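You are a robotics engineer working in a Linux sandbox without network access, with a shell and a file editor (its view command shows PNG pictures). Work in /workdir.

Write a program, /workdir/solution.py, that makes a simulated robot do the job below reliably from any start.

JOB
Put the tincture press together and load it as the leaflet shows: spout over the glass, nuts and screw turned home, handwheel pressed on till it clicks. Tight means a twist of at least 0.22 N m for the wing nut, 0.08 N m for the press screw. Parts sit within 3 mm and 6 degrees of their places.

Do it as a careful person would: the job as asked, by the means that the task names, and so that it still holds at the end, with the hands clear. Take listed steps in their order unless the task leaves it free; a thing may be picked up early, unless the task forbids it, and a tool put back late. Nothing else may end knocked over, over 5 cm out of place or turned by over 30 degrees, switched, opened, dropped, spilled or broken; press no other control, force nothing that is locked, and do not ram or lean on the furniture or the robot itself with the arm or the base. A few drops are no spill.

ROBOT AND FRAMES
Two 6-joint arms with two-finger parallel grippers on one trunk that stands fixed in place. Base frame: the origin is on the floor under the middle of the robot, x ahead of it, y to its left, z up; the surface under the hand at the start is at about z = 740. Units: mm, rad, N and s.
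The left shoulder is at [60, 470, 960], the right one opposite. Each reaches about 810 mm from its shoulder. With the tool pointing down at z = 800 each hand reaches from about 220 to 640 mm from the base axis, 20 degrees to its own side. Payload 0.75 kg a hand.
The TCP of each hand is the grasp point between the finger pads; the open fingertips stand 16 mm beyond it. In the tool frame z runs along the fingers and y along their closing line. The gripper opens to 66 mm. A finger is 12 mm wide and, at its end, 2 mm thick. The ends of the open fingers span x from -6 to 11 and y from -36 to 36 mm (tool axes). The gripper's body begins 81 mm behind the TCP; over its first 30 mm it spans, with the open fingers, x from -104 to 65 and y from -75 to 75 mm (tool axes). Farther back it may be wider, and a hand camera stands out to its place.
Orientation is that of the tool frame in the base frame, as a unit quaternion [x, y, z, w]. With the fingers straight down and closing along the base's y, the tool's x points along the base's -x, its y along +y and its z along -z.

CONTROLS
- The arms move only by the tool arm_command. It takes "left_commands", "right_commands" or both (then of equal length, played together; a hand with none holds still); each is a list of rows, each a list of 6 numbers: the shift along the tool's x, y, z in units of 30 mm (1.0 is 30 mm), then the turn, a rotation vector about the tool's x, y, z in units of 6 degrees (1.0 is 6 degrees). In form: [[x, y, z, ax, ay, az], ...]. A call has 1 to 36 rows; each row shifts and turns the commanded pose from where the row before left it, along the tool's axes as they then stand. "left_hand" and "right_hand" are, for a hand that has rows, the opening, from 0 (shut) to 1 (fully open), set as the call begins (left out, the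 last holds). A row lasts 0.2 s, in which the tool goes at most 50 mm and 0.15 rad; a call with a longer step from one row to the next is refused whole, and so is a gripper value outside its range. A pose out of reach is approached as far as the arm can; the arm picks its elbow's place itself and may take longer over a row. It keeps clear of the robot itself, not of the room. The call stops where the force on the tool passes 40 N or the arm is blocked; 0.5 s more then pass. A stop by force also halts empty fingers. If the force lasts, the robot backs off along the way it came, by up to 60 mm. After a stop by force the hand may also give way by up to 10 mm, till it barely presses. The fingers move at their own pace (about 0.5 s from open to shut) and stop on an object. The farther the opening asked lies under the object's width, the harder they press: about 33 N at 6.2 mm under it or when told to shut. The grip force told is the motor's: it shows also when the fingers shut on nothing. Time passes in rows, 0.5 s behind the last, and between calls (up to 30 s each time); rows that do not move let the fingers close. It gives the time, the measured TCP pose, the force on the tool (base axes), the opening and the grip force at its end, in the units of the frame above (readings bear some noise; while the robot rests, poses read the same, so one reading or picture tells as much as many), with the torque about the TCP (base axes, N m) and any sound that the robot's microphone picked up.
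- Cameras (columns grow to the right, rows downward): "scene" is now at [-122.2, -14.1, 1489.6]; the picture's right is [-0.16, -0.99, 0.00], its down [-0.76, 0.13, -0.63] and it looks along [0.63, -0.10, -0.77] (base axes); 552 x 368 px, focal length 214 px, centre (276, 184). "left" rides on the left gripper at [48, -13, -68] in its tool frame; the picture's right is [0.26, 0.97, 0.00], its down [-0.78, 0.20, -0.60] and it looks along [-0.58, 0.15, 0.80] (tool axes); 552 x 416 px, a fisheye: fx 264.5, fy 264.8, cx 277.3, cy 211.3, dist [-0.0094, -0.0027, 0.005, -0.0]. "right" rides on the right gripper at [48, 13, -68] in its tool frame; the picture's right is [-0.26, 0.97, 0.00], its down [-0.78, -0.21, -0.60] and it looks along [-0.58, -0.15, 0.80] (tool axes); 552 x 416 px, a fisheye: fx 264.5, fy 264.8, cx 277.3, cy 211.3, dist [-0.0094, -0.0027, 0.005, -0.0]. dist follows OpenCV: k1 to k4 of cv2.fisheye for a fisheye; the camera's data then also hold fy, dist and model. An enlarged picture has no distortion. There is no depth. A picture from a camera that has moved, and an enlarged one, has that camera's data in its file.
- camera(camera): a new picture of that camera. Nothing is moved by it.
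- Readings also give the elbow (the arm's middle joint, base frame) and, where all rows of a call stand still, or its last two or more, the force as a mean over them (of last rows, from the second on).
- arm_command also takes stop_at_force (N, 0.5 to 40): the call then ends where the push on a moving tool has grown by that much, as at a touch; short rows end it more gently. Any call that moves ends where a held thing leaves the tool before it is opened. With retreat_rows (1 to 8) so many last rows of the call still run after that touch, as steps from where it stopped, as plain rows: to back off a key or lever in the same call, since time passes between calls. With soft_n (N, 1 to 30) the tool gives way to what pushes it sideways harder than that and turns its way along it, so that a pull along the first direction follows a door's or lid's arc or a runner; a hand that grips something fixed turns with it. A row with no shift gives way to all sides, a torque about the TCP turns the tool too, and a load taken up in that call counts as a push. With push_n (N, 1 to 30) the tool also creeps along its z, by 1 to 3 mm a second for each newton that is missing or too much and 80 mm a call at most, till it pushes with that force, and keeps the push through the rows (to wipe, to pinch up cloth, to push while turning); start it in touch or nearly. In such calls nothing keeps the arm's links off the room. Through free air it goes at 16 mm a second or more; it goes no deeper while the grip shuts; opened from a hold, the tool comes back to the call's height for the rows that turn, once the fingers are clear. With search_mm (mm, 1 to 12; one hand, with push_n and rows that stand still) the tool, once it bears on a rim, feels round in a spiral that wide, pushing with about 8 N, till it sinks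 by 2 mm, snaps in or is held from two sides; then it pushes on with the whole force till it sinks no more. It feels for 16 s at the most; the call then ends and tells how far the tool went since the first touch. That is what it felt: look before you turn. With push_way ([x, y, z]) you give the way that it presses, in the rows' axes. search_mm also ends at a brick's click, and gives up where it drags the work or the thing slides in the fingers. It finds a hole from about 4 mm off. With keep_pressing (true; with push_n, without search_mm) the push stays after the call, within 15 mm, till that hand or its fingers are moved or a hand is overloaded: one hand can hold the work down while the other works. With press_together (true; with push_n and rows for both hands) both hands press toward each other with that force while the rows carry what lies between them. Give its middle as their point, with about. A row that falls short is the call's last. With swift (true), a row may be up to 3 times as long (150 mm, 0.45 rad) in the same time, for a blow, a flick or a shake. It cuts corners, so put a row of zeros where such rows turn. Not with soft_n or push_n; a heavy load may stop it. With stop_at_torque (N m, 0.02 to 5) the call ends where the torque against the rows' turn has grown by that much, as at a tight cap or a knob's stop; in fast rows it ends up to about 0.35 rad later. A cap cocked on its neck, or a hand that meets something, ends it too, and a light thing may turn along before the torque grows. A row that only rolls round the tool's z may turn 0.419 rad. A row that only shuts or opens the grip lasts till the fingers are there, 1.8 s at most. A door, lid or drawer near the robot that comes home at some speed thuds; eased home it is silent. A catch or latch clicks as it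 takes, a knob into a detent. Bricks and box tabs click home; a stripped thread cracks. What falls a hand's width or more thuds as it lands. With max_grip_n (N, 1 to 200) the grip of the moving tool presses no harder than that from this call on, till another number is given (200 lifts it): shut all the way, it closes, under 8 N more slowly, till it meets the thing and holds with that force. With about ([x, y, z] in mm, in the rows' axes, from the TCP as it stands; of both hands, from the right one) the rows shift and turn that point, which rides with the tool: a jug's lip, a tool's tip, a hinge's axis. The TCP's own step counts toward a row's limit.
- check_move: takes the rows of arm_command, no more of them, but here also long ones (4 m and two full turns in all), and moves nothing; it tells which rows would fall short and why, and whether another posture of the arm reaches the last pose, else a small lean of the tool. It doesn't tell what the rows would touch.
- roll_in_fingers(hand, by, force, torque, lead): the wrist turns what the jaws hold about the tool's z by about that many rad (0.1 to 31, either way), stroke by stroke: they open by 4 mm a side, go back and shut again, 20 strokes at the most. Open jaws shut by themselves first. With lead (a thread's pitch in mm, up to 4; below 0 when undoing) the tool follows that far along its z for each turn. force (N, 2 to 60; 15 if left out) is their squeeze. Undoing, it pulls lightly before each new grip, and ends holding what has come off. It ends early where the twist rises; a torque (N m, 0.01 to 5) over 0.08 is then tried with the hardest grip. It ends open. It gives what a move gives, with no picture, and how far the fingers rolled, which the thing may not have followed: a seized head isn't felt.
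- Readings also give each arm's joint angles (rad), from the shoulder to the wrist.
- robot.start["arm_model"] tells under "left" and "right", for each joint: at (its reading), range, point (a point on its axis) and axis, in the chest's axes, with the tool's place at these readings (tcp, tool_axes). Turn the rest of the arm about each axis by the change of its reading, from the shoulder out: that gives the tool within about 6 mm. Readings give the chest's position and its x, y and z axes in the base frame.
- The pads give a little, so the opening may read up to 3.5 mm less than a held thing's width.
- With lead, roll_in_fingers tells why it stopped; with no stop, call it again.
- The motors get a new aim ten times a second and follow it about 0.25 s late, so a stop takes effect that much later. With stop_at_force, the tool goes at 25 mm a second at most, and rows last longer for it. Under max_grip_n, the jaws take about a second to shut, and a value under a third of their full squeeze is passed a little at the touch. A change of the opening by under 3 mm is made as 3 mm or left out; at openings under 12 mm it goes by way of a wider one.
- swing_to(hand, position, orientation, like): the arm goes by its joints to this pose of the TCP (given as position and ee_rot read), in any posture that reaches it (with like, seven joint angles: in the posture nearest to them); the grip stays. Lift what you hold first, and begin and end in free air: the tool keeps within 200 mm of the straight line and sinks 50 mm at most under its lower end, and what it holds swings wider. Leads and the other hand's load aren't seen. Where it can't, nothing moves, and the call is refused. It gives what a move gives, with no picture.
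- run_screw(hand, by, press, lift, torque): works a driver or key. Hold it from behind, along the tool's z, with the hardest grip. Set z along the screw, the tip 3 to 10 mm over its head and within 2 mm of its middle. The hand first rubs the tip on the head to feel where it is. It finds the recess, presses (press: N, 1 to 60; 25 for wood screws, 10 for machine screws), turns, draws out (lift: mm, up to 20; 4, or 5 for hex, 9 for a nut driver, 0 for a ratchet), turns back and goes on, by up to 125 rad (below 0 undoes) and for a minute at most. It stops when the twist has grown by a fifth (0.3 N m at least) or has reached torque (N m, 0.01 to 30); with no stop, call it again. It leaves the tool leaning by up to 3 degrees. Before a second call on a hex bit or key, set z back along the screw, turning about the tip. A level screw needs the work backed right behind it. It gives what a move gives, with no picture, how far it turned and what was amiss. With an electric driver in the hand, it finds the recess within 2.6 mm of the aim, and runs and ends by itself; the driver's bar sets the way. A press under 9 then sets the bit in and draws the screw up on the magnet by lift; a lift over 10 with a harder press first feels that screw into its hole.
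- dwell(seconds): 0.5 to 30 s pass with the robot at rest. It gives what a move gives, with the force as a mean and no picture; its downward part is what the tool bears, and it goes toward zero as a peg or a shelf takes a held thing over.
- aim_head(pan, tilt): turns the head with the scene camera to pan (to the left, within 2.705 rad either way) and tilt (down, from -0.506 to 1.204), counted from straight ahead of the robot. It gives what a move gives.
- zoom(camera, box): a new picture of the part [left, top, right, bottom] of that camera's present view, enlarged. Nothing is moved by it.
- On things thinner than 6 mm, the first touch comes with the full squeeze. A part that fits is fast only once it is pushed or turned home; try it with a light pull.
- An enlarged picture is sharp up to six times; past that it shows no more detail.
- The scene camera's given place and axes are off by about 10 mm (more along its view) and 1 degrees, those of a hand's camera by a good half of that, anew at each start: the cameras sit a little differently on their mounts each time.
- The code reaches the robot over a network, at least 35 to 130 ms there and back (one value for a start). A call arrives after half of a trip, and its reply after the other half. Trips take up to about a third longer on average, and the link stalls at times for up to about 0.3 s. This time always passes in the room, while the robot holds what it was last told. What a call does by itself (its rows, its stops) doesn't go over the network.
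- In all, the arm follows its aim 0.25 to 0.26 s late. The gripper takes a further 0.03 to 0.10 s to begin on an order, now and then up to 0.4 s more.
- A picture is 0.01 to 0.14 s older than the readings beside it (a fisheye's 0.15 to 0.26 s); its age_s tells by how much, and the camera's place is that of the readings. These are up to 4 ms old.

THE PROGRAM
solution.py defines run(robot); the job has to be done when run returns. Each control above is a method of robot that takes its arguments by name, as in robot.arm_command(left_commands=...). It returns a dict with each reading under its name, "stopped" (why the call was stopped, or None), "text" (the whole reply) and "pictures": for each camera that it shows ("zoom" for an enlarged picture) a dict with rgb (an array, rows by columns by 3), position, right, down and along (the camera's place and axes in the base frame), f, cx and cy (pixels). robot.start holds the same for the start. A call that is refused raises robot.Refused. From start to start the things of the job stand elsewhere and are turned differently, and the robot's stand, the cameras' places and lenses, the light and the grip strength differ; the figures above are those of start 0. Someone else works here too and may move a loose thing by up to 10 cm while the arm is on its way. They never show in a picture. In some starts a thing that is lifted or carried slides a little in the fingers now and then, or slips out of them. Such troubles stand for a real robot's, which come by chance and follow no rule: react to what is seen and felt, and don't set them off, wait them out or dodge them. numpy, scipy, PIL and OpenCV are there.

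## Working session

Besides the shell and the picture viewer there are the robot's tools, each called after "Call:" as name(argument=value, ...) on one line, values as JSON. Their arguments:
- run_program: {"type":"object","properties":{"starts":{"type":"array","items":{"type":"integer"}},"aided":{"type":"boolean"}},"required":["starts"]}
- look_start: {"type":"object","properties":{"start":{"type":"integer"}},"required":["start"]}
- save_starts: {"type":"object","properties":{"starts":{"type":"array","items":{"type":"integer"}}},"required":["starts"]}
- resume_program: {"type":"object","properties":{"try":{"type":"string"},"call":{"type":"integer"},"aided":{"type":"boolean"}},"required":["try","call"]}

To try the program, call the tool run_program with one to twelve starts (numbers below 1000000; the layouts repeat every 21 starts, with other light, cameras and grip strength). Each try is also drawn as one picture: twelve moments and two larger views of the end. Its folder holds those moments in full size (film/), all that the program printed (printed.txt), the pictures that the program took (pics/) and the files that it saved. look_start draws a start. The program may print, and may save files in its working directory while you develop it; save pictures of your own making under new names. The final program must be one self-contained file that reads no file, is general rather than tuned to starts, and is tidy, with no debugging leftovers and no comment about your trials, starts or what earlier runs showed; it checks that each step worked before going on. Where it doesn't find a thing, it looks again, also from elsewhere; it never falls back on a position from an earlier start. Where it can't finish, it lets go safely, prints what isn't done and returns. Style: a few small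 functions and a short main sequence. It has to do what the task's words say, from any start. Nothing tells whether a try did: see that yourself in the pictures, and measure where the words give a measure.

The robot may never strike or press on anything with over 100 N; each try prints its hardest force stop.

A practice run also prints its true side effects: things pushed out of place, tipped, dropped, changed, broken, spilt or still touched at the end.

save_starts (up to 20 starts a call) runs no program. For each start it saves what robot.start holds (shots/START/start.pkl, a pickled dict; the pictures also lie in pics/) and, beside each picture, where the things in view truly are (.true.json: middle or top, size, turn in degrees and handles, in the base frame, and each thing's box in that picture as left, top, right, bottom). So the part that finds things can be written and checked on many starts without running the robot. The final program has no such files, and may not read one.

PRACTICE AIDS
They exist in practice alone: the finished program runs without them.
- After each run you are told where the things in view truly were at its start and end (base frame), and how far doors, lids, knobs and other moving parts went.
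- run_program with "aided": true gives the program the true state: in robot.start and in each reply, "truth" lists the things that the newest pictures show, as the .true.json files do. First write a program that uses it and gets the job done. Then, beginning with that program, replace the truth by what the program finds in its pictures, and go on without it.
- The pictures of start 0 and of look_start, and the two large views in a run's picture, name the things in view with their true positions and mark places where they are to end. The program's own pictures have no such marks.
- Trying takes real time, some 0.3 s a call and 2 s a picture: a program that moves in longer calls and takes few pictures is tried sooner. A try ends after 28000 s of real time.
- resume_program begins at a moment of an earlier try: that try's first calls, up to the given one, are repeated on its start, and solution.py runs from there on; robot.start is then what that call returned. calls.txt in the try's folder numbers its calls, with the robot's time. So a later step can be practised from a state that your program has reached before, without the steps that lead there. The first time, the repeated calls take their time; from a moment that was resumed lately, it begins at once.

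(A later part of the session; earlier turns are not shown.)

```bash
cd /workdir; cat src/7_finding.py src/8_bench.py
```

```text
# ---------------------------------------------------------------- finding things by their colour

# Logarithms of redness, yellowness and brightness against the table's wood, and the spread of the last.
COLOURS = {"wood": (0, 0, 0, 0.5), "bright": (-0.24, -0.25, 0.85, 0.45), "clear": (-0.2, -0.18, 0.55, 0.7),
           "dark": (-0.21, -0.25, -0.95, 0.45), "herb": (-0.17, 0.02, 0.85, 0.4), "pine": (-0.06, 0.1, 0.6, 0.35),
           "blue": (-0.45, -0.45, 0.5, 0.5), "green": (-0.62, 0.03, 0.45, 0.5), "red": (0.72, -0.13, -0.25, 0.5)}
WORKTOP = (MAP_X > 170) & (MAP_X < 720) & (abs(MAP_Y) < 780)


def likeness(view, colours):
    """For each of the colours, how much each pixel looks like it."""
    tones = np.log(cv2.GaussianBlur(view.rgb, (0, 0), 0.7) + 0.03) @ np.float32([[1, 0, 0], [-1, 1, 1], [0, -1, 0]])
    tones -= np.percentile(tones[::4, ::4], 88, (0, 1))
    for _ in range(3):
        wood = np.exp(-100 * (tones[..., 0] ** 2 + tones[..., 1] ** 2))
        tones -= np.tensordot(wood, tones) / wood.sum()
    tones[..., 2] -= cv2.blur(wood * tones[..., 2], (101, 101)) / (cv2.blur(wood, (101, 101)) + 0.01)
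    for *middle, spread in map(COLOURS.get, colours):
        yield np.exp(-0.5 * (tones - middle) ** 2 @ np.array([0.07 + 0.2 * norm(middle[:2])] * 2 + [spread]) ** -2)


def unhidden(view, things):
    """The pixels that neither the fingers nor the known things cover."""
    mask = cv2.circle(np.zeros(view.size[::-1], np.float32), view.centre.astype(int).tolist(), 258, 1, -1)
    bodies = [place(view.tool @ pose(y=side * view.gap / 2), finger.corners) for side, finger in zip((-1, 1), FINGERS)]
    bodies = [(body[:, None] + body).reshape(-1, 3) / 2 for body in bodies]
    for body in bodies + [place(T, solid.corners) for shape, T in things for solid in shape.solids]:
        cv2.fillConvexPoly(mask, cv2.convexHull(view.project(place(inv(view.pose), body)).astype(np.int32)), 0)
    return cv2.erode(mask, np.ones((5, 5)))


def from_above(views, colour, height, things=()):
    """Maps, at a height over the table, of where the views show a colour and where they show wood."""
    total = np.zeros((*MAP_SIZE, 3), np.float32) + [0, 0.005, 0.05]
    for view in views:
        X = place(inv(view.pose), np.dstack([MAP_X, MAP_Y, np.full(MAP_SIZE, TABLE + height)]))
        mask, pixels = unhidden(view, things), view.project(X)
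        layers = np.dstack([*likeness(view, (colour, "wood")), mask]) * mask[..., None]
        total += sample(layers, pixels) * (view.shows(pixels) * (400 / norm(X, axis=2)) ** 4)[..., None]
    for known, T in things:
        total[widen(np.uint8(footprint(place(T, known.corners))), 5) > 0] = 0, 0.8, 1
    return np.float32(total[..., 0] / total[..., 2]), np.float32(total[..., 1] / total[..., 2])


def table_top(views):
    """A map of the distance inside the table's edge."""
    wood = cv2.morphologyEx(np.uint8(from_above(views, "wood", 0)[1] > 0.5), cv2.MORPH_OPEN, np.ones((9, 9)))
    patches = cv2.connectedComponents(wood)[1]
    largest = patches == np.bincount(patches[wood > 0]).argmax()
    top = footprint(np.c_[MAP_X[largest], MAP_Y[largest]])
    return depth_inside(top) - depth_inside(~top)


def herb_share(view, T):
    """How much of the bundle's top at T shows the colour of herbs."""
    points = np.vstack([circle(r, BUNDLE.height, n=r) for r in (8, 14, 19)])
    X = place(inv(view.pose) @ T, points)
    greenness = np.log(view.smooth(2)) @ np.float32([-2, 4, -2])
    herb = sample(greenness, view.project(X)[None])[0] > np.percentile(greenness, 30) + 0.14
    seen = view.arm.clear(view, X, view.gap)
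    return np.sum(seen & herb) / max(seen.sum(), 10)


def stencils(shape, T):
    """Filters for the shape's face less its border, and for the table round it."""
    T, reach = pose(*MAP_CORNER + 200) @ T, int((shape.radius + 28) / CELL)
    crop = lambda mask: np.float32(mask[100 - reach:101 + reach, 100 - reach:101 + reach])
    face = crop(np.any([covered(solid, T) for solid in shape.solids if place(T, solid.corners)[:, 2].max() > shape.face - 12], 0))
    whole = crop(np.any([footprint(place(T, solid.corners)) for solid in shape.solids], 0))
    border, ring = widen(face, 10) - widen(face, 2), widen(whole, 26) - widen(whole, 8)
    face *= 1 + 3 * widen(1 - face, 8)
    return face / face.sum() - border / border.sum(), ring / ring.sum()


def guesses(views, shape, things, zone=WORKTOP, count=1):
    """The likeliest poses of a shape on the table."""
    colour, wood = from_above(views, shape.colour, shape.face, things)
    turned = np.concatenate([pose(yaw=(around(16) if lean(rest) else shape.yaws(10 / shape.radius))) @ rest for rest in shape.rests])
    merits, which = np.zeros(MAP_SIZE), np.zeros(MAP_SIZE, int)
    for k, (face, ring) in enumerate(stencils(shape, T) for T in turned):
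        merit = cv2.filter2D(colour, -1, face) * cv2.filter2D(wood, -1, ring) * zone
        merits, which = np.maximum(merits, merit), np.where(merit > merits, k, which)
    for _ in range(count):
        best = np.unravel_index(merits.argmax(), MAP_SIZE)
        if merits[best] > 0.03:
            yield pose(MAP_X[best], MAP_Y[best], TABLE) @ turned[which[best]]
        merits *= np.hypot(MAP_X - MAP_X[best], MAP_Y - MAP_Y[best]) > shape.radius + 10


def rivals(shape, T):
    """The poses that a rough look cannot tell from T."""
    if shape is NUT and T[2, 3] < TABLE + 20:
        return np.concatenate([pose(*NUT.middle(T)[:2, 3], TABLE, around(12)) @ rest for rest in NUT.rests])
    return T @ pose(yaw=shape.yaws(PI / 8)) if shape in (NUT, SCREW) else [T]


# ---------------------------------------------------------------- the bench

@dataclass(eq=False)
class Part:
    shape: Shape
    seat: np.ndarray = None     # its place in the base's frame
    entry: float = 0            # how far above the seat it first meets what takes it
    drop: float = 0             # how far above the seat the fingers must let it go
    pitch: float = 0            # of its thread
    twist: float = 0            # at which it is tight, in N m
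    pose: np.ndarray = None     # where in the room it was last
    lost: bool = True           # not known to lie there any more
    mounted: bool = False

    @property
    def corners(self):
        return place(self.pose, self.shape.corners)

    @property
    def seats(self):
        """The seat, turned in each of the ways that the part may go onto it."""
        return self.seat @ pose(yaw=around(24 if self.pitch else self.shape.turns or 24))


class Bench:
    """The arms and all that is known about the table."""

    def __init__(self, robot):
        self.arms = [Arm(robot, name) for name in ("left", "right")]
        self.base, self.holder = Part(BASE), Part(HOLDER)
        self.parts = [Part(GLASS, pose(0, GLASS_Y, 8), 3), Part(PAN, pose(0, AXIS_Y, 56), 4),
                      Part(DISC, pose(0, AXIS_Y, 60), 10), Part(SLEEVE, pose(0, AXIS_Y, 60), 10),
                      Part(BUNDLE, pose(0, AXIS_Y, 70), 55, 42), Part(PLATE, pose(0, AXIS_Y, 110), 15),
                      Part(BAR, pose(0, AXIS_Y, 175), 34),
                      *(Part(NUT, pose(x, AXIS_Y, 191), 18, 8, 1.25, 0.22) for x in POSTS),
                      Part(SCREW, pose(0, AXIS_Y, 138), 59, 15, 3, 0.08), Part(WHEEL, pose(0, AXIS_Y, 240), 8, 3)]
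        self.bar, self.screw, self.wheel = self.parts[6], self.parts[9], self.parts[10]
        self.everything = [self.base, self.holder] + self.parts
        self.beyond = np.full(MAP_SIZE, np.inf)     # the distance from the stretch of table that the parts lie on
        self.inside = np.zeros(MAP_SIZE)            # the distance inside the table's edge
        self.sightings, self.bases, self.hold = [], [], None
        self.holder_shift = np.zeros(2)

    def things(self, *without):
        return [(part.shape, part.pose) for part in self.everything if not part.lost and part not in without]

    def put(self, part, T):
        """Note where a part is; what is mounted on the base goes with the base."""
        for other in self.parts:
            if other.mounted and part is self.base:
                other.pose = T @ inv(part.pose) @ other.pose
        part.pose, part.lost = T, False

    def terrain(self, *without):
        """A lost part is still steered clear of where it last was."""
        without += (self.hold.part,) if self.hold else ()
        return Terrain([(part.shape, part.pose) for part in self.everything
                        if part.pose is not None and part not in without], self.beyond)

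    def mark_out(self, inside):
        """Note the table's edge, and the stretch of it that the things lie on, short of the leaflet behind."""
        corners = np.vstack([part.corners for part in self.everything if not part.lost])
        low, high = corners.min(0), corners.max(0)
        stretch = footprint(np.vstack([corners, rectangle(0, min(high[0], 520), low[1], high[1], 0)]))
        self.inside, self.beyond = inside, depth_inside(~stretch | (inside < 25))

    def shun(self):
        """Remember that something went wrong in the arms' present postures."""
        for arm in self.arms:
            arm.misses.append(arm.planned)

    def from_shoulders(self, points):
        return norm(points[..., None, :2] - [arm.shoulder[:2] for arm in self.arms], axis=-1)

    def travel(self, arm, goal):
        """Take the tool to a pose in free air; the other arm makes way first."""
        for other in self.arms:
            if other is not arm:
                self.park(other)
        self.swing(arm, goal)

    def swing(self, arm, goal):
        load = self.hold.load if self.hold and self.hold.arm is arm else np.zeros((0, 3))
        arm.fly(arm.rows(self.terrain().route(arm, goal, load), 40))
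        arm.learn(0.6)

    def park(self, arm):
        home = pose(285, -470 * arm.side, 1080, 0, PI)
        if norm(arm.tool[:3, 3] - home[:3, 3]) > 30:
            self.swing(arm, home)

    def vantages(self, arm, point, far, steep, count=3000):
        """Joint angles, with their costs, from which the camera sees a point from the given range of distances."""
        def draw(low, high):
            return RANDOM.uniform(low, high, count)

        cameras = (pose(*point, draw(-PI, PI), PI - steep * np.sqrt(draw(0, 1))) @ pose(z=-draw(*far), yaw=draw(-PI, PI))
                   @ pose(pitch=draw(-0.2, 0.2), roll=draw(-0.45, -0.05)))
        q = arm.inverse(cameras @ inv(arm.camera))
        q = q[arm.allows(q, 0.05)][:600]
        tools = arm.forward(q) if len(q) else np.zeros((0, 4, 4))
        return q, (self.terrain().crowding(arm, q, WIDEST, drop=15) + 20 * np.maximum(PI - lean(tools) - 0.9, 0)
                   + arm.misgivings(tools))

    def go_over(self, point, far, steep, arms):
        """Bring one of the cameras to where it looks down on a point; gives its arm."""
        options = []
        for arm in arms:
            q, costs = self.vantages(arm, point, far, steep)
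            if len(q):
                cameras = arm.forward(q) @ arm.camera
                costs += (norm(cameras[:, :3, 3] - point, axis=1) / 2 + norm(cameras[:, :2, 3] - point[:2], axis=1)
                          + 20 * abs(q - arm.joints).max(1) + 400 * cameras[:, 2, 2]) / 20
                options.append((costs.min(), arm, q[costs.argmin()]))
        cost, arm, q = min(options, key=lambda option: option[0], default=(np.inf, None, None))
        if not np.isfinite(cost):
            raise Setback("no camera can get a view there")
        self.travel(arm, arm.forward(q))
        return arm

    def survey_views(self):
        return [self.go_over(np.array([x, -arm.side * y, TABLE]), (340, 460), 0.6, [arm]).look()
                for arm in self.arms for x, y in ((300, 480), (520, 420), (560, 120), (300, 130))]

    def views_round(self, T):
        """Two wide views, from different sides, of the table under a pose."""
        middle = np.r_[np.clip(T[:2, 3], (260, -600), (560, 600)), TABLE]
        return [self.go_over(middle + [0, y, 0], (320, 460), 0.7, self.arms).look() for y in (-70, 70)]

    def find_fingers(self, views):
        """Fix each camera's place on its hand by where it sees the open fingers."""
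        for arm in self.arms:
            seen = [inv(view.pose) @ fit(view, OPEN_FINGERS, view.tool, [6, 4, 7, 0, 0, 0], axes=view.tool)[0]
                    for view in views if view.arm is arm]
            arm.fingers_seen = np.median(seen, 0)
            arm.mount_error[:3] = -(arm.mount @ arm.fingers_seen)[:3, 3]

    def sight_base(self, count):
        """Look at the base from postures that differ widely, and calibrate the arms on it."""
        views, bases = [], self.bases + [self.base.pose]
        for arm in self.arms:
            used = [view.read for view, _, _ in self.sightings if view.arm is arm] + [arm.read]
            q, costs = self.vantages(arm, self.base.pose[:3, 3] + [0, 0, 80], (260, 480), 1.0, 6000)
            far = norm(arm.forward(q)[:, :3, 3] - self.base.pose[:3, 3], axis=1)
            for _ in range(count):
                novelty = norm((q[:, None] - used) * [1, 1, 1, 1.5, 1.5, 0.5], axis=2).min(1)
                used.append(q[np.argmax(novelty - far / 300 - costs / 5)])
                self.travel(arm, arm.forward(used[-1]))
                views.append(arm.look(BASE, self.base.pose))
        for doubt in (0.3,) if self.bases else (1.4, 1, 0.4):
            fits = [fit(view, BASE, bases[-1], doubt * np.array([18, 18, 12, 0.035, 0.035, 0.05]), self.things(self.base),
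                        windows=(3, 3, 2, 1.5, 1, 1, 1)) for view in views]
            found = [(view, inv(view.pose) @ T, len(self.bases)) for view, (T, support) in zip(views, fits) if support > 0.65]
            note("sight", np.array([support for _, support in fits]) * 100)
            if len(found) < count:
                raise Setback("the base could not be measured")
            calibrate(self.arms, self.sightings + found, bases)
        self.sightings, self.bases = self.sightings + found, bases
        self.put(self.base, bases[-1])


def measure(bench, view, part, starts, doubt):
    """Fit a part to a view from each of the starting poses and note the best; gives how far the part has moved."""
    shape, whole, windows = part.shape, [part], (2, 1.5, 1, 0.6, 0.6)
    if part is bench.base:
        shape, whole = (FRAME, [part, bench.bar]) if bench.bar.mounted else (BASE, whole)
        windows = (3, 2, 1.5, 1, 1)
    others = bench.things(*whole) + ([(bench.hold.shape, bench.hold.pose)] if bench.hold else [])
    fits = [fit(view, shape, T, [*doubt[:5], max(doubt[5], 0.2 * (lean(T) > 0.5))], others, windows=windows) for T in starts]
    T, support = max(fits, key=lambda found: found[1])
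    if shape is BUNDLE:
        support = herb_share(view, T)
    note("measure", part.shape.name, view.arm.name, "%.2f" % support, untwist(inv(part.pose) @ T) * DEG, np.sort([f[1] * 100 for f in fits])[::-1][1:6] if len(fits) > 1 else "")
    if shape is NUT and abs(lean(T) - PI / 2) < 0.27:
        T = min(NUT.middle(T) @ pose(z=-8.5) @ ROLLED, key=lambda rest: apart(rest, T))
    shift = apart(T, part.pose)
    needed = 0.62 if lean(T) > 0.5 else 0.55 if len(starts) > 1 else shape.support
    if support < (shape.support - 0.1 if shift < 4 and len(starts) == 1 else needed):
        part.lost = True
        raise Setback(f"the {part.shape.name} is not where it was")
    bench.put(part, T)
    return shift


def locate(bench, arm, part, turned=False):
    """Measure a part's pose from where the hand is, also if it may have turned or tipped."""
    doubt = [4, 4, 3, 0.008, 0.008, 0.02] if part is bench.base else [6, 6, 4, 0.015, 0.015, 0]
    starts = rivals(part.shape, part.pose) if turned else [part.pose]
    return measure(bench, arm.look(part.shape, part.pose), part, starts, doubt)


def inspect(bench, part, guess):
    """Go and see whether a part lies at about the guessed pose."""
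    bench.put(part, guess)
    try:
        arm = bench.go_over(part.shape.middle(guess)[:3, 3], (170 + part.shape.height, 450), 0.8, bench.arms)
        if part.mounted:
            locate(bench, arm, bench.base)
        view = arm.look(part.shape, part.pose)
        measure(bench, view, part, rivals(part.shape, part.pose), [7, 7, 3, 0.008, 0.008, 0.06 * (part.shape.turns > 0)])
        measure(bench, view, part, [part.pose], [2, 2, 2, 0.01, 0.01, 0])
    except Setback:
        part.lost = True
        bench.shun()
    return not part.lost


def places_to_look(bench, part):
    """Where a lost part may be: at its last place, near there, or anywhere on the table."""
    last, zone = part.pose, WORKTOP & (bench.beyond < 120)
    if last is not None:
        yield from [last] * (3 if part.mounted else 1)
    part.mounted = False
    if part is bench.screw:
        find(bench, bench.holder)
        yield bench.holder.pose @ pose(z=8)
        return
    if last is not None:
        yield from guesses(bench.views_round(last), part.shape, bench.things(part), zone, 2)
    yield from guesses(bench.survey_views(), part.shape, bench.things(part), zone, 4)


def find(bench, part):
    last = part.pose
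    if not any(inspect(bench, part, guess) for guess in places_to_look(bench, part)):
        part.pose = last
        raise Setback(f"the {part.shape.name} cannot be found")


def find_lost(bench):
    for part in bench.everything:
        if part.lost:
            find(bench, part)


def survey(bench):
    """Look the table over, calibrate the arms on the base and find every part."""
    views = bench.survey_views()
    bench.find_fingers(views)
    clearest_first = [BASE, BAR, WHEEL, HOLDER, SCREW, PAN, SLEEVE, DISC, BUNDLE, PLATE, NUT, GLASS]
    for part in sorted(bench.everything, key=lambda part: clearest_first.index(part.shape)):
        if part is bench.screw:
            bench.put(part, bench.holder.pose @ pose(z=8))
            continue
        guess = next(guesses(views, part.shape, bench.things(part)), None)
        if guess is None:
            raise Setback(f"the {part.shape.name} is not in view")
        bench.put(part, guess)
        if part is bench.base:
            bench.sight_base(5)
    for part in sorted(bench.everything[1:], key=lambda part: -part.pose[1, 3]):
        inspect(bench, part, part.pose)
    bench.mark_out(table_top(views))
```

```bash
cd /workdir; cat src/9_handling.py src/9r_clearing.py
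```

```text
# ---------------------------------------------------------------- picking and placing

HOVER, RELAY = 45, 25      # the height to look from; the cost of setting a part down on the way
IN_HAND = np.array([2.5, 0.7, 2.5, 0.025, 0.06, 0.02])


def efforts(arm, grasps, places, terrain, rise=HOVER + 5):
    """The cost of holding a part at each of the places by each of the grasps; infinite where the arm cannot."""
    tools = places[:, None] @ np.array([grasp.tool for grasp in grasps])
    openings = np.broadcast_to([grasp.opening for grasp in grasps], tools.shape[:2])
    tilt, costs = PI - lean(tools), np.full(tools.shape[:2], np.inf)
    q, above = arm.inverse(tools), arm.inverse(pose(z=rise) @ tools)
    able = (tilt < 0.95) & arm.allows(q, 0.07) & arm.allows(above, 0.03) & (abs(q - above).max(-1) < 1)
    costs[able] = (12 * tilt[able] + 25 * np.maximum(1.0 - above[able, 2], 0) + 20 * np.maximum(0.65 - q[able, 4], 0)
                   + 4 * ~arm.allows(q[able], 0.18) + arm.misgivings(tools[able])
                   + terrain.crowding(arm, q[able], openings[able]))
    hidden = np.maximum(-arm.side * inv(np.array([grasp.tool for grasp in grasps]))[:, 1, 3], 0)     # behind a finger
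    costs += np.minimum(hidden / 7, 7) + [0 if grasp.firm else 8 for grasp in grasps]
    return costs + 30 * np.where(lean(places) < 1, lean(places) ** 2, 0)[:, None]


def free_spots(shape, room, count):
    """Poses on the table in which a shape can be set down, by a map of the room that there is round each place."""
    x, y = (RANDOM.permutation(np.argwhere(room > 30))[:20 * count] * CELL + MAP_CORNER).T
    spots = pose(x, y, TABLE, RANDOM.uniform(-PI, PI, len(x))) @ RANDOM.choice(shape.rests + shape.leans, len(x))
    return spots[room[cells(place(spots, shape.cloud))].min(1) > 20][:count]


def plan_carry(bench, part, goals, firm, later=0, limit=np.inf):
    """The first carry on the cheapest way to one of the goals, each of which may cost something later.

    Gives the arm, the grasp, the place and whether that is a goal.
    """
    shape, terrain = part.shape, bench.terrain(part)
    shared = np.hypot(MAP_X - 60, abs(MAP_Y) + 470) < 720
    near = np.hypot(MAP_X - part.pose[0, 3], MAP_Y - part.pose[1, 3]) < 200
    places = np.concatenate([[part.pose], goals])
    costs = np.array([efforts(arm, shape.grasps, places, terrain) for arm in bench.arms])
    costs[:, 1:, [firm and not grasp.firm for grasp in shape.grasps]] = np.inf
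    for relays in range(3):
        is_goal = np.arange(1, len(places)) <= len(goals)
        to_go = np.full(len(is_goal), np.inf)
        to_go[is_goal] = later
        for _ in range(2):
            holding = (costs[:, 1:] + to_go[:, None]).min(1, keepdims=True)
            to_go = np.where(is_goal, to_go, (costs[:, 1:] + holding).min((0, 2)) + RELAY)
        total = costs[:, :1] + costs[:, 1:] + (to_go + norm((places[1:] - part.pose)[:, :3, 3], axis=1) / 100)[:, None]
        if total.min() - np.min(later) < (35, 100, np.inf)[relays] or relays == 2 or shape is SCREW:
            break
        count = 14000 * 3**relays // len(shape.grasps)
        spots = np.concatenate([free_spots(shape, terrain.free * zone, count // n) for zone, n in ((shared, 1), (near, 2))])
        places = np.concatenate([places, spots])
        costs = np.hstack([costs, [efforts(arm, shape.grasps, spots, terrain) for arm in bench.arms]])
    if total.min() >= limit:
        raise OutOfReach(f"no hand can take the {shape.name} there")
    a, n, g = np.unravel_index(total.argmin(), total.shape)
    note("plan", shape.name, bench.arms[a].name, part.pose[:2, 3], "goal" if is_goal[n] else "", places[n + 1][:3, 3], "cost %.0f+%.0f+%.0f" % (costs[a, 0, g], costs[a, n + 1, g], to_go[n]), "tilt %.2f" % (PI - lean(part.pose @ shape.grasps[g].tool)))
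    return bench.arms[a], shape.grasps[g], places[n + 1], is_goal[n]


class Hold:
    """A part in a hand."""

    def __init__(self, arm, part, grasp):
        self.arm, self.part, self.grasp, self.shape, self.origin = arm, part, grasp, part.shape, part.pose
        found = inv(arm.tool) @ part.pose
        self.in_tool = pose(y=-(found @ grasp.tool)[1, 3]) @ found      # the fingers centre it

    @property
    def pose(self):
        return self.arm.tool @ self.in_tool

    @property
    def load(self):
        return place(self.in_tool, self.shape.cloud)

    def see(self):
        """Measure how the part sits between the fingers; whether it was found there."""
        view, pads = self.arm.look(self.shape, self.pose), self.arm.tool @ pose(z=8)
        rigid = self.shape is not BUNDLE    # the bundle hangs upright, and its outline is too rough to tell more
        T, support = fit(view, self.shape, self.pose, IN_HAND * np.repeat([1, rigid], 3), axes=pads)
        to_beat = support + 0.1
        for swing in (0, -0.3, 0.3, -0.6, 0.6) if rigid and support < 0.8 else ():
            other, share = fit(view, self.shape, pads @ pose(pitch=swing) @ inv(pads) @ self.pose, 3 * IN_HAND, axes=pads)
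            merit = share - norm(((inv(other) - inv(self.pose)) @ pads)[:3, 3]) / 50
            if merit > to_beat:
                T, support, to_beat = other, share, merit
        note("hand", self.shape.name, "%.2f" % support, "gap", self.arm.gap, untwist(inv(view.tool) @ T @ self.grasp.tool) * DEG)
        if support >= self.shape.support - 0.1:
            self.in_tool = inv(view.tool) @ T
        return support >= self.shape.support - 0.1 or not rigid

    def efforts(self, places, terrain):
        return efforts(self.arm, [Grasp(inv(self.in_tool), self.grasp.width, self.grasp.opening)], places, terrain)[:, 0]

    def check(self, bench, goal):
        """Make sure that the part is held, and not so askew that the hand cannot take it to the goal."""
        if not (-6 < self.arm.gap - self.grasp.width < 3 and self.see()):
            raise Setback(f"the {self.shape.name} is not in the hand as it should be")
        if apart(self.in_tool @ self.grasp.tool, np.eye(4)) > 9 and self.efforts(goal[None], bench.terrain())[0] > 60:
            raise Setback(f"the {self.shape.name} has slid in the hand")


def approach(bench, arm, part, grasp):
    """Bring the open fingers round a part, aiming by the camera. They do not follow the roll of one that lies."""
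    def aim():
        return part.shape.middle(part.pose) @ from_middle if lean(part.pose) > 1 else part.pose @ grasp.tool

    from_middle = inv(part.shape.middle(part.pose)) @ part.pose @ grasp.tool
    if abs(arm.gap - grasp.opening) > 3:
        arm.grip(grasp.opening)
    bench.travel(arm, pose(z=HOVER) @ aim())
    locate(bench, arm, part)
    for _ in range(3):
        tips = place(aim(), FINGER_POINTS)[:, 2].min()
        arm.settle(pose(z=np.clip(part.corners[:, 2].max() + 6 - tips, 10, HOVER)) @ aim(), 1.3)
        if locate(bench, arm, part) < 1.5:
            break
    arm.glide(aim())
    note("at", untwist(inv(aim()) @ arm.tool) * DEG, arm.force)
    if arm.stopped or arm.tool[2, 3] - arm.planned[2, 3] + arm.force[2] > 15:
        raise Setback(f"the fingers did not get round the {part.shape.name}")


def pick(bench, arm, part, grasp):
    approach(bench, arm, part, grasp)
    for _ in range(3):
        arm.grip(0, grasp.squeeze)
        if arm.gap < grasp.width + 3:
            break
        arm.glide(pose(z=1.5) @ arm.planned)    # a gentle grip does not shut while the fingertips rub on the table
    bench.hold, part.lost, part.mounted = Hold(arm, part, grasp), True, False
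    arm.glide(pose(z=HOVER) @ arm.planned, 10)


def release(arm, opening, rise=HOVER):
    """Take the strain off the arm, open the fingers and lift them."""
    arm.glide(arm.tool)
    arm.grip(opening)
    arm.glide(pose(z=rise) @ arm.planned)


def let_go(bench):
    hold, bench.hold = bench.hold, None
    bench.put(hold.part, hold.pose)
    release(hold.arm, hold.grasp.opening)


def lower(hold, goal, entry, drop=0):
    """Take the tool down to a goal in stages, feeling for the way in where the part stands on an edge."""
    def height():
        return arm.tool[2, 3] - goal[2, 3]

    arm, meant = hold.arm, goal[:2, 3]
    for _ in range(int(entry - drop) // 10 + 3):
        depth = max(height() - 11, drop - 2.5)
        arm.glide(pose(z=depth) @ goal, 5)
        note("depth", depth.__round__(1), (arm.tool - goal)[:3, 3], arm.force)
        if height() > max(depth + 3.5, drop + 2.6) and hold.shape is not BUNDLE:
            arm.push(6, search_mm=5)
            note("search", (arm.tool - goal)[:3, 3], arm.force, arm.reply["text"].split("first touch")[-1][:22])
            goal = pose(*np.clip((arm.tool - goal)[:2, 3], -3.5, 3.5)) @ goal
        if norm(arm.tool[:2, 3] - meant) > 8:
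            break
        if height() < drop + 4.5 and depth < drop:
            return
    raise Setback(f"the {hold.shape.name} does not go down")


def set_down(bench, spot):
    """Stand the held part on the table, or the screw in its holder."""
    hold, entry = bench.hold, 32 * (bench.hold.shape is SCREW)
    bench.travel(hold.arm, pose(z=entry + 25) @ spot @ inv(hold.in_tool))
    hold.see()
    hold.arm.settle(pose(z=entry + 10) @ spot @ inv(hold.in_tool), 1.5)
    if entry:
        lower(hold, spot @ inv(hold.in_tool), entry)
    else:
        hold.arm.glide(pose(z=-3.5) @ spot @ inv(hold.in_tool), 5)
    let_go(bench)
    hold.part.pose = pose(*(hold.part.pose - spot)[:2, 3]) @ spot
    locate(bench, hold.arm, hold.part, turned=True)


def put_aside(bench):
    """Set down what is held, at a place that suits the way it now sits in the fingers."""
    hold, terrain = bench.hold, bench.terrain()
    spots = np.concatenate([[hold.origin], free_spots(hold.shape, terrain.free, 1500 * (hold.shape is not SCREW))])
    costs = hold.efforts(spots, terrain) + norm((spots - hold.origin)[:, :3, 3], axis=1) / 30 + 10 * (lean(spots) > 1)
    set_down(bench, spots[costs.argmin()])


def fetch(bench, part, goals, firm, later=0, limit=np.inf):
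    """Get the part into a hand that can hold it at one of the goals; gives that goal."""
    for relays in range(6):
        arm, grasp, spot, is_goal = plan_carry(bench, part, goals, firm, later, np.inf if relays else limit)
        pick(bench, arm, part, grasp)
        bench.hold.check(bench, spot)
        if is_goal:
            return spot
        set_down(bench, spot)
    raise Setback(f"the {part.shape.name} does not get to its place")


def align(bench, seat, height):
    """Hold the part just over its seat, by what the camera shows of both; gives the tool's pose at the seat."""
    def over(z):
        return bench.base.pose @ pose(z=z) @ seat @ inv(hold.in_tool)

    hold = bench.hold
    bench.travel(hold.arm, over(height + 14))
    for turn in range(4):
        hold.check(bench, bench.base.pose @ pose(z=hold.part.drop) @ seat)
        locate(bench, hold.arm, bench.base)
        note("off", untwist(inv(bench.base.pose @ pose(z=height) @ seat) @ hold.pose) * DEG)
        if turn and apart(hold.arm.tool, over(height)) < 1.3:
            break
        hold.arm.settle(over(height))
    return over(0)


def sits(bench, part, slack=0):
    """Whether the part is on its seat, or at most `slack` above it."""
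    off = inv(bench.base.pose @ part.seat) @ part.pose
    turns = 0 if part.pitch else part.shape.turns
    turn = abs(np.angle(np.exp(1j * heading(off) * turns))) / max(turns, 1)
    errors = np.array([norm(place(off, np.array([[0, 0, part.shape.height / 2]]))[0, :2]), max(off[2, 3] - slack, -off[2, 3] - 4), lean(off), turn])
    note("SITS", part.shape.name, errors * [1, 1, 57.3, 57.3], off[2, 3].round(1))
    return np.all(errors < np.array([3.5, 2.7, min(2.2 / part.shape.radius, 0.09), 0.065]) * (3 if part.shape is BUNDLE else 1))


def seated(bench, part, slack=0):
    """Like `sits`, but a part on the press that seems to be off is measured again from elsewhere."""
    if part.mounted and not sits(bench, part, slack):
        bench.shun()
        find(bench, part)
    return sits(bench, part, slack)


def put_on(bench, part):
    """Take a part to the press and lower it onto its seat."""
    make_room(bench, part, [], bench.base.pose)
    goal = fetch(bench, part, bench.base.pose @ pose(z=part.drop) @ part.seats, True)
    arm, seat = bench.hold.arm, pose(z=-part.drop) @ inv(bench.base.pose) @ goal
    checkpoint(bench, part.shape.name + " held")
    lower(bench.hold, align(bench, seat, part.entry + 4), part.entry, part.drop)
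    let_go(bench)
    part.pose, part.mounted = bench.base.pose @ seat if part.shape is BUNDLE else part.pose, True
    locate(bench, arm, bench.base)
    locate(bench, arm, part)


# ---------------------------------------------------------------- making room

def ease(bench, shape, T, terrain):
    """The cost of the easiest grasp of a shape at T."""
    return min(efforts(arm, shape.grasps, T[None], terrain).min() for arm in bench.arms)


def outlook(bench, part, press, places=None):
    """The cost of taking a part, from where it lies or from each of the places, straight to the press at a pose."""
    before = bench.parts[:bench.parts.index(part)]
    things = [(BASE, press)] + [(other.shape, press @ other.seat) for other in before]
    things += [(other.shape, other.pose) for other in (bench.holder, bench.screw) if other not in before + [part]]
    terrain, firm = Terrain(things, bench.beyond), [grasp for grasp in part.shape.grasps if grasp.firm]
    costs = np.min([efforts(arm, firm, part.pose[None] if places is None else places, terrain)
                    + efforts(arm, firm, press @ pose(z=part.drop) @ part.seats, terrain).min(0) for arm in bench.arms], (0, 2))
    return costs[0] if places is None else costs


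def drag(bench, arm, part, grasp, shift, safe=lambda ahead: True):
    """Slide a part over the table. The arm gives under the load, so its aim leads by what it has fallen behind."""
    approach(bench, arm, part, grasp)
    arm.grip(0)
    note("post", arm.gap)
    start, way = arm.tool[:2, 3], unit(shift)
    for _ in range(int(norm(shift) / 20) + 6):
        gone = (arm.tool[:2, 3] - start) @ way
        ahead = start + way * min(gone + 24, norm(shift)) - arm.tool[:2, 3]
        note("pull", gone.round(), "off", np.cross([*way, 0], [*(arm.tool[:2, 3] - start), 0])[2].round(), (arm.tool - arm.planned)[:3, 3], arm.force)
        if not safe(ahead) or gone > norm(shift) - 4 or arm.stopped:
            break
        arm.glide(pose(*ahead) @ arm.planned, 8)
    note("slid", gone.round(), "of", norm(shift).round(), arm.gap, arm.force, (arm.tool - arm.planned)[:3, 3], arm.reply["stopped"])
    arm.stalls += bool(arm.stopped)
    release(arm, grasp.opening)


def set_aside(bench, part, keep_off, press, staying=np.inf):
    """Move a part, if that can be done and pays, to a free place from which it will be easy to take to the press."""
    room = Terrain(bench.things(part) + keep_off, bench.beyond).free - 8
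    spots = free_spots(part.shape, room, 30000 // len(part.shape.grasps))
    spots = spots[lean(spots) < 1]
    if len(spots):
        later = np.minimum(outlook(bench, part, press, pose(*spots[:, :2, 3].T, TABLE, heading(spots))), 100)
        better = later + RELAY < staying
        with suppress(OutOfReach):
            if better.any():
                set_down(bench, fetch(bench, part, spots[better], False, later[better], staying + 40))


def shift_holder(bench, part, keep_off):
    """Draw the holder aside by its screw, no farther than it may end from its place, to let a hand get at a part."""
    holder, screw = bench.holder, bench.screw
    others = bench.things(part, holder, screw)
    room = Terrain(bench.things(holder, screw) + keep_off, bench.beyond).free

    def cost(move):
        beside = [(HOLDER, move @ holder.pose), (SCREW, move @ screw.pose)]
        return (ease(bench, part.shape, part.pose, Terrain(others + beside, bench.beyond))
                + ease(bench, SCREW, move @ screw.pose, Terrain(others + beside[:1], bench.beyond))
                + 10 * max(8 - room[cells(place(move @ holder.pose, HOLDER.cloud))].min(), 0))

    far, way = mesh((20, 36), around(12))
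    move = min(pose(*-bench.holder_shift) @ pose(far * np.cos(way), far * np.sin(way)), key=cost)
    note("plan holder", move[:2, 3], cost(move), cost(np.eye(4)))
    if cost(move) < cost(np.eye(4)) - 10:
        arm, grasp, end, _ = plan_carry(bench, screw, [move @ screw.pose], True)
        drag(bench, arm, screw, grasp, move[:2, 3])
        bench.put(screw, end)
        bench.holder_shift += move[:2, 3]
        bench.put(holder, move @ holder.pose)
        locate(bench, arm, holder)
        locate(bench, arm, screw)


def draw_near(bench, bar):
    """Slide and turn the crossbar by its bushing, which is too low to carry it by, till a hand can take it across."""
    terrain, pinches = bench.terrain(bar), grasps(0, 24, ANY_WAY, 16.3, 24, 40, (0.2, 0.35, 0.5, 0.65))
    far, way, turn = mesh((0, 20, 45, 80, 120), around(16), (0, -0.25, 0.25, -0.5, 0.5, -0.75, 0.75))
    moves = np.array([far * np.cos(way), far * np.sin(way), 0 * far, turn])
    paths = bar.pose @ pose(*moves[..., None] * np.linspace(0, 1, 5))
    room = Terrain(bench.things(bar), bench.beyond - 55).free[cells(place(paths, BAR.cloud))].min(-1)
    later = np.min([efforts(arm, BAR.grasps, paths[:, -1], terrain) for arm in bench.arms], (0, 2))
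    later = np.where(room.min(1) >= min(room[0, 0], 10), later + far / 20 + 8 * abs(turn), np.inf)
    best = np.r_[0, np.argsort(later)[:80]]
    costs = np.array([efforts(arm, pinches, paths[best, -1], terrain) for arm in bench.arms])
    costs = np.maximum(costs, costs[:, :1]) / 2 + later[best, None]
    a, n, g = np.unravel_index(costs.argmin(), costs.shape)
    arm, end = bench.arms[a], paths[best[n], -1]
    note("plan draw", arm.name, bar.pose[:2, 3], end[:2, 3], "turn %.2f cost %.0f later %.0f now %.0f" % (turn[best[n]], costs.min(), later[best[n]], later[0]))
    if costs.min() < later[0]:
        approach(bench, arm, bar, pinches[g])
        arm.grip(0)
        arm.glide(pose(z=2) @ end @ pinches[g].tool, 6)
        bench.put(bar, end)
        release(arm, pinches[g].opening)
        locate(bench, arm, bar)


def make_room(bench, part, keep_off, press):
    """Move the one thing, if there is one, that keeps the hands from a part; the crossbar may just lie too far."""
    def without(other=None):
        gone = (other, bench.holder) if other is bench.screw and part is not other else (other,)
        return ease(bench, part.shape, part.pose, bench.terrain(part, *gone))

    if without() > 30 and not part.mounted:
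        blocker = min((other for other in bench.parts if not other.mounted), key=without)
        if without(blocker) < without() - 12 and blocker is bench.screw:
            shift_holder(bench, part, keep_off)
        elif without(blocker) < without() - 12:
            set_aside(bench, blocker, keep_off + [(FRAME, part.shape.middle(part.pose))], press)
        if part is bench.bar and without() > 40:
            draw_near(bench, part)
```

```bash
cd /workdir; cat src/9s_base.py src/9t_threads.py src/9z_main.py
```

```text
# ---------------------------------------------------------------- sliding the base within reach

WORKED_AT = np.array([(0, AXIS_Y, 0), (POSTS[0], AXIS_Y, 0), (POSTS[1], AXIS_Y, 0), (0, GLASS_Y, 0)])
UPRIGHT_REACH = np.array([525, 540, 540, 575])      # of a hand that points down at each of those points
BALANCE, SPREAD = np.array([0, 15, 0]), 85          # the middle and the radius of the base's friction on the table


@dataclass(eq=False)
class Pull:
    """A straight pull at one of the posts, and the poses that the base passes through."""
    cost: float
    arm: Arm
    post: np.ndarray
    shift: np.ndarray
    path: np.ndarray


def track(bases, point):
    return place(bases, point[None])[..., 0, :2]


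def shortfall(bench, bases):
    """For each pose of the base, by how much the arms fall short of the work on it."""
    far = bench.from_shoulders(place(bases, WORKED_AT))
    screw = np.maximum(far[..., 0, :] - 650, bench.from_shoulders(bench.screw.pose[:3, 3]) - 700).min(-1)
    return np.maximum((far.min(-1) - UPRIGHT_REACH).max(-1), screw)


def slides(start, post, shifts, count=12):
    """The poses that the base passes through, trailing like a cart, as its post is pulled by each of the shifts."""
    yaws, lever = [np.full(len(shifts), heading(start))], complex(*(post - BALANCE)[:2])
    for _ in range(count):
        across = np.imag(np.conj(lever * np.exp(1j * yaws[-1])) * (shifts @ [1, 1j]))
        yaws.append(yaws[-1] + across / count / (SPREAD**2 + abs(lever) ** 2))
    line = track(start, post) + shifts[:, None] * np.linspace(0, 1, count + 1)[:, None]
    return pose(line[..., 0], line[..., 1], TABLE, np.transpose(yaws)) @ pose(*-post)


def gaps(paths, part):
    """How far the base's foot keeps from a part at each pose of the paths."""
    outline = np.vstack([part.shape.corners[::2], part.shape.edges[::8, :3]])
    return (abs(place(inv(paths) @ part.pose, outline)[..., :2]) - [100, 86]).max(-1).min(-1)


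def margins(bench, bases):
    """How far the base's foot keeps inside the table's edge at each of the poses."""
    return bench.inside[cells(place(bases, rectangle(-100, 100, -86, 86, 0)))].min(-1)


def in_the_way(paths, part):
    """For each path, by how much it comes too near to a part."""
    gap = gaps(paths, part)
    return (np.minimum(gap[..., :1] - 3 + 2.5 * np.arange(gap.shape[-1]), 22) - gap).max(-1).clip(0, None)


def strain(arm, post, paths):
    """What each path asks of an arm, which is weak about its shoulder's upright axis."""
    out, runs = (track(paths, post) - arm.shoulder[:2]) @ [1, 1j], np.diff(track(paths, BALANCE) @ [1, 1j])
    drags = runs / np.hypot(abs(runs), SPREAD * np.diff(np.unwrap(heading(paths))))
    lever = abs(np.imag(np.conj(out[:, 1:]) * drags)).max(1) * 1.1**arm.stalls
    return np.where((lever < 425) & (abs(out).max(1) < 790), 0.6 * np.maximum(lever - 330, 0), np.inf)


def pulls(bench, start, slack):
    """The pulls that spare the holder, keep to the table and end at most `slack` short of the arms' reach."""
    for post in WORKED_AT[1:3]:
        shifts = np.transpose(mesh(np.arange(220, 640, 20), np.arange(-360, 420, 20))) - track(start, post)
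        paths = slides(start, post, shifts)
        keep = (norm(shifts, axis=1) > 15) & (shortfall(bench, paths[:, -1]) < slack)
        if not keep.any():
            continue
        shifts, paths = shifts[keep], paths[keep]
        gap, margin = gaps(paths, bench.holder), margins(bench, paths)
        safe = np.all((gap >= np.minimum(gap[:, :1] - 0.5, 10)) & (margin >= np.minimum(margin[:, :1], -10)), 1)
        pushed = shifts @ unit(start[:2, :3] @ post) < -0.85 * norm(shifts, axis=1)     # it may then swing either way
        costs = (RELAY + 0.03 * norm(shifts, axis=1) + 10 * abs(heading(inv(start) @ paths[:, -1])) + 40 * pushed
                 + 3 * in_the_way(paths, bench.holder) + 2 * np.maximum(25 - margin[:, -1], 0))
        for arm in bench.arms:
            totals = np.where(safe, costs + strain(arm, post, paths), np.inf)
            yield from (Pull(totals[n], arm, post, shifts[n], paths[n]) for n in np.flatnonzero(totals < np.inf))


def rated(bench, courses):
    """Each course of pulls with its cost, that of clearing its way and that of working where it ends."""
    if not courses:
        return []
    paths = np.array([np.concatenate([pull.path for pull in course]) for course in courses])
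    short, centre = shortfall(bench, paths[:, -1]), bench.from_shoulders(track(paths[:, -1], WORKED_AT[0]))
    costs = 2 * np.maximum(short + 28, 0) + 300 * (short > -5) + [sum(pull.cost for pull in course) for course in courses]
    for part in bench.parts:
        stretch = 0.15 * (np.maximum(centre - 560, 0) + np.maximum(bench.from_shoulders(part.pose[:3, 3]) - 560, 0)).min(1)
        costs += 3 * stretch if part is bench.screw else np.where(in_the_way(paths, part), RELAY, np.minimum(stretch, RELAY))
    return sorted(zip(costs, courses), key=lambda option: option[0])


def post_grasp(bench, pull):
    """The cost and the grasp with which the arm keeps the most room all through a pull."""
    grips = np.split(np.array(BASE.grasps), 2)[int(pull.post[0] > 0)]
    fixed = [(HOLDER, bench.holder.pose), (SCREW, bench.screw.pose)]
    costs = np.max([efforts(pull.arm, grips, pose(*share * pull.shift) @ pull.path[:1], Terrain([(BASE, T)] + fixed, bench.beyond))[0]
                    for share, T in zip((0, 0.5, 1), pull.path[::6])], 0)
    return costs.min(), grips[costs.argmin()]


def plan_slide(bench):
    """The best course of one or two pulls."""
    options = rated(bench, [[pull] for pull in pulls(bench, bench.base.pose, np.inf)])
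    stops = {(*(first.path[-1, :2, 3] // 60), heading(first.path[-1]) // 0.8): first for _, (first,) in options[::-1]}
    for first in stops.values():
        options += rated(bench, [[first, pull] for pull in pulls(bench, first.path[-1], -5)])[:3]
    best, grasp_cost = (np.inf, None), lru_cache(None)(lambda pull: post_grasp(bench, pull)[0])
    for cost, course in sorted(options, key=lambda option: option[0])[:200]:
        if cost + 15 > best[0]:
            break
        cost, end = cost + sum(map(grasp_cost, course)), course[-1].path[-1]
        if cost < best[0] and (shortfall(bench, end) > 0 or outlook(bench, bench.screw, end) < 60):
            best = cost, course
            note("slide", "%.0f" % cost, *[(p.arm.name[0], "%.0f+%.0f" % (p.cost, grasp_cost(p)), p.shift.round().tolist()) for p in course], end[:2, 3], "turn %.0f" % (57.3 * heading(inv(bench.base.pose) @ end)), "short %.0f" % shortfall(bench, end))
    if best[1] is None:
        raise Setback("no hand can slide the base within reach")
    return best[1]


def clear_way(bench, path):
    """Move the parts that lie in the base's path, or that no hand could take to the press at its end."""
    one, other = (part for part in bench.parts if part.shape is NUT)
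    if (one.pose - other.pose)[1, 3] * (path[-1] @ (one.seat - other.seat))[1, 3] < 0:
        one.seat, other.seat = other.seat, one.seat
    swept = [(BASE, T) for T in path] + [(FRAME, path[-1])]
    for part in bench.parts:
        staying = np.inf if in_the_way(path, part) else min(outlook(bench, part, path[-1]), 100)
        if staying > 60 and part is not bench.screw:
            make_room(bench, part, swept, path[-1])
            set_aside(bench, part, swept, path[-1], staying)


def slide(bench, pull):
    """Pull the base by a post; stop short if it is about to leave the table or to push something."""
    base, arm, post, grasp = bench.base, pull.arm, pull.post, post_grasp(bench, pull)[1]
    from_tool = (base.pose @ (pose(*post) - grasp.tool))[:2, 3]
    pushed = [part for part in bench.parts if part is not bench.screw and in_the_way(pull.path, part)]

    def safe(ahead):
        guess = slides(base.pose, post, np.array([arm.tool[:2, 3] + from_tool - track(base.pose, post)]))[0, -1]
        T, support = fit(arm.look(), BASE, guess, [6, 6, 3, 0.02, 0.02, 0.1], axes=guess @ pose(*post), windows=(3, 2, 1.5))
        base.pose = pose(*T[:2, 3], TABLE, heading(T)) if support > BASE.support else guess
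        step = slides(base.pose, post, ahead[None])[0, ::12]
        now, then = np.transpose([margins(bench, step) + 25]
                                 + [gaps(step, part) for part in bench.everything[1:] if part not in pushed])
        note("track", "%.2f" % support, untwist(inv(guess) @ T) * DEG, now.min().round(), then.min().round())
        return np.all(then > np.minimum(now - 1, 4))

    drag(bench, arm, base, grasp, pull.shift, safe)
    for part in bench.everything:
        part.lost = part is base or part in pushed or gaps(base.pose, part) < 10
    find_lost(bench)
    note("SLID", untwist(inv(pull.path[-1]) @ bench.base.pose) * DEG, "short %.0f" % shortfall(bench, bench.base.pose), "margin", margins(bench, base.pose))


def bring_base_near(bench):
    """Slide the base to where upright hands reach its studs and its screw."""
    for _ in range(10):
        if shortfall(bench, bench.base.pose) <= 0 and outlook(bench, bench.screw, bench.base.pose) < 90:
            bench.sight_base(3)
            return clear_way(bench, bench.base.pose[None])
        course = plan_slide(bench)
        clear_way(bench, np.concatenate([pull.path for pull in course]))
        checkpoint(bench, "slide")
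        slide(bench, course[0])
    raise Setback("the base does not come within reach")

# ---------------------------------------------------------------- turning and pressing

def take_upright(bench, arms, part, grasps):
    """Bring one of the hands straight down round a part, with room for its wrist to roll both ways."""
    grasps = [grasp for grasp in grasps if lean(grasp.tool) > PI - 0.01]
    tools = part.pose @ np.array([grasp.tool for grasp in grasps])
    costs = np.array([efforts(arm, grasps, part.pose[None], bench.terrain(part), 25)[0]
                      + 20 * abs(arm.side * arm.inverse(tools)[:, 5] + 0.8) for arm in arms])
    if not np.isfinite(costs.min()):
        raise Setback(f"no hand can turn the {part.shape.name}")
    a, g = np.unravel_index(costs.argmin(), costs.shape)
    approach(bench, arms[a], part, grasps[g])
    return arms[a], grasps[g]


def tighten(arm, wanted, angle):
    """Turn on in small steps; whether the wrist's reading rose well past the wanted twist or stayed past it."""
    felt = [0, 0]
    for _ in range(int(angle / 0.02)):
        arm.send(np.vstack([arm.roll(0.02), np.zeros((2, 6))]))
        tell(arm, np.eye(4), "more")
        felt.append(arm.torque)
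        if max(np.mean(felt[-3:]), felt[-1] - 0.08) >= wanted:
            return True
    return False


def run_down(bench, arm, part, grasp):
    """Turn a part down its thread in half turns, following its lead, until it bears; gives the wrist's friction."""
    friction = [0.1]
    for stroke in range(int(2 * part.drop / part.pitch) + 8):
        angle, to_go = max(2 - arm.side * arm.plan[5], 0.1), (part.pose - bench.base.pose @ part.seat)[2, 3]
        depth, share = np.clip(angle / (2 * PI) * part.pitch + (stroke == 0), 0, max(to_go, 0)), np.linspace(0, 1, 9)
        rows = arm.rows(arm.inverse(arm.planned @ pose(z=share * depth, yaw=share * angle)), turn=0.14)
        stopped = not arm.send(np.vstack([np.zeros(6), rows]), 0, stop_at_torque=0.15)
        tell(arm, bench.base.pose @ part.seat @ grasp.tool, "turn %d" % stroke)
        bears = stopped and tighten(arm, 0.15 + np.median(friction), 0.4)
        part.pose = part.pose @ pose(z=-to_go if bears else -depth, yaw=heading(inv(part.pose) @ arm.tool @ inv(grasp.tool)))
        if bears:
            return np.median(friction)
        if abs(arm.gap - grasp.width) > 5:
            part.lost = True
            raise Setback(f"the {part.shape.name} has slipped between the fingers")
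        arm.send(np.vstack([np.zeros(6), arm.roll(-PI)]), grasp.opening)
        friction.append(abs(arm.torque))
        if apart(arm.tool, arm.planned) > 1.5:
            arm.settle(arm.planned)
    raise Setback(f"the {part.shape.name} does not come tight")


def turn_home(bench, part):
    """Screw a part tight. A nut's wings slip between the pads at a high twist, so it is finished by its hub."""
    on_axis = [Grasp(pose(*-grasp.tool[:2, 3]) @ grasp.tool, grasp.width, grasp.opening)
               for grasp in part.shape.grasps if grasp.firm]
    arm, grasp = take_upright(bench, bench.arms, part, on_axis)
    friction = run_down(bench, arm, part, grasp)
    if part.shape is NUT:
        release(arm, grasp.opening)
        arm, grasp = take_upright(bench, [arm], part, grasps(0, 8, around(2), 2.5, 17, 40))
        arm.grip(0)
        if not tighten(arm, part.twist + 0.2 + friction, 1.8):
            part.lost = True
            raise Setback("the wing nut is not tight")
    release(arm, grasp.opening)
    locate(bench, arm, bench.base)
    locate(bench, arm, part, turned=True)


def read_square(bench):
    """Turn the handwheel's seat to the screw's square, once two looks in a row agree on it."""
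    screw, wheel = bench.screw, bench.wheel
    for _ in range(4):
        before = screw.pose
        if inspect(bench, screw, before) and np.cos(4 * heading(inv(before) @ screw.pose)) > 0.85:
            wheel.seat = pose(*wheel.seat[:3, 3], heading(inv(bench.base.pose) @ screw.pose))
            return
        bench.shun()
    raise Setback("the screw's square cannot be made out")


def press_home(bench, part):
    """Press on the handwheel's hub with the shut fingertips until it clicks."""
    tips = grasps(0, part.shape.height, ANY_WAY, part.shape.height, 0, 0, (0, 0.15))
    costs = np.array([efforts(arm, tips, part.pose[None], bench.terrain(part), 25)[0] for arm in bench.arms])
    a, g = np.unravel_index(costs.argmin(), costs.shape)
    arm, tool = bench.arms[a], tips[g].tool
    bench.travel(arm, pose(z=25) @ part.pose @ tool)
    locate(bench, arm, part)
    arm.grip(0)
    arm.settle(pose(z=8) @ part.pose @ tool, 1.5)
    arm.glide(part.pose @ tool, 5)
    for force in (18, 24, 30, 30):
        if not any(hand.heard_snap for hand in bench.arms) and norm((arm.tool - part.pose @ tool)[:3, 3]) < 6:
            arm.push(force)
            tell(arm, part.pose @ tool, "press %d" % force)
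    release(arm, 0)
    arm.grip(WIDEST)
    if not any(hand.heard_snap for hand in bench.arms):
        raise Setback("the handwheel does not click")


# ---------------------------------------------------------------- the job

TRIES = 10


def mount(bench, part):
    """Put one part on the press and make it fast, from whatever state it is in."""
    if part is bench.wheel and not part.mounted:
        read_square(bench)
        for arm in bench.arms:
            arm.heard_snap = False
    slack = part.drop + 3 if part.pitch or part is bench.wheel else 0
    if not seated(bench, part, slack):
        put_on(bench, part)
        if not seated(bench, part, slack):
            raise Setback(f"the {part.shape.name} did not go into its place")
    part.mounted = True
    checkpoint(bench, part.shape.name + " on")
    if part.pitch:
        turn_home(bench, part)
    if part is bench.wheel:
        press_home(bench, part)
    if slack and not seated(bench, part):
        raise Setback(f"the {part.shape.name} is not home")
    part.pose = bench.base.pose @ pose(*part.seat[:3, 3], heading(inv(bench.base.pose) @ part.pose))


def free_hands(bench):
    """Put back what is still held, and lift the open fingers off whatever they are at."""
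    hold = bench.hold
    if hold and hold.arm.gap > max(hold.grasp.width - 15, 1.5):
        try:
            put_aside(bench)
        except Setback:
            if bench.hold:
                let_go(bench)
    elif hold:
        bench.hold, hold.part.pose = None, pose(*hold.pose[:2, 3], hold.origin[2, 3]) @ pose(*-hold.origin[:3, 3]) @ hold.origin
    for arm in bench.arms:
        if arm.tool[2, 3] < TABLE + 270:
            release(arm, arm.gap + 8, 50)
        arm.grip(WIDEST)


def persist(bench, step, *arguments):
    """Do a step; after a setback, free the hands, find what is lost and try again."""
    for attempt in range(TRIES):
        try:
            if attempt:
                free_hands(bench)
            if step is not survey:
                find_lost(bench)
            return step(bench, *arguments)
        except Setback as setback:
            note("SETBACK", setback)
            bench.shun()
            if attempt == TRIES - 1:
                raise


def run(robot):
    bench = Bench(robot)
    to_mount = list(bench.parts)
    try:
        persist(bench, survey)
        checkpoint(bench, "surveyed")
        persist(bench, bring_base_near)
        while to_mount:
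            checkpoint(bench, "step%d" % (13 - len(to_mount)))
            persist(bench, mount, to_mount[0])
            to_mount.pop(0)
    except Setback as setback:
        print(f"Stopped, as {setback}. Not mounted:", ", ".join(part.shape.name for part in to_mount))
        with suppress(Setback):
            free_hands(bench)
    for arm in bench.arms:
        with suppress(Setback):
            bench.park(arm)
```

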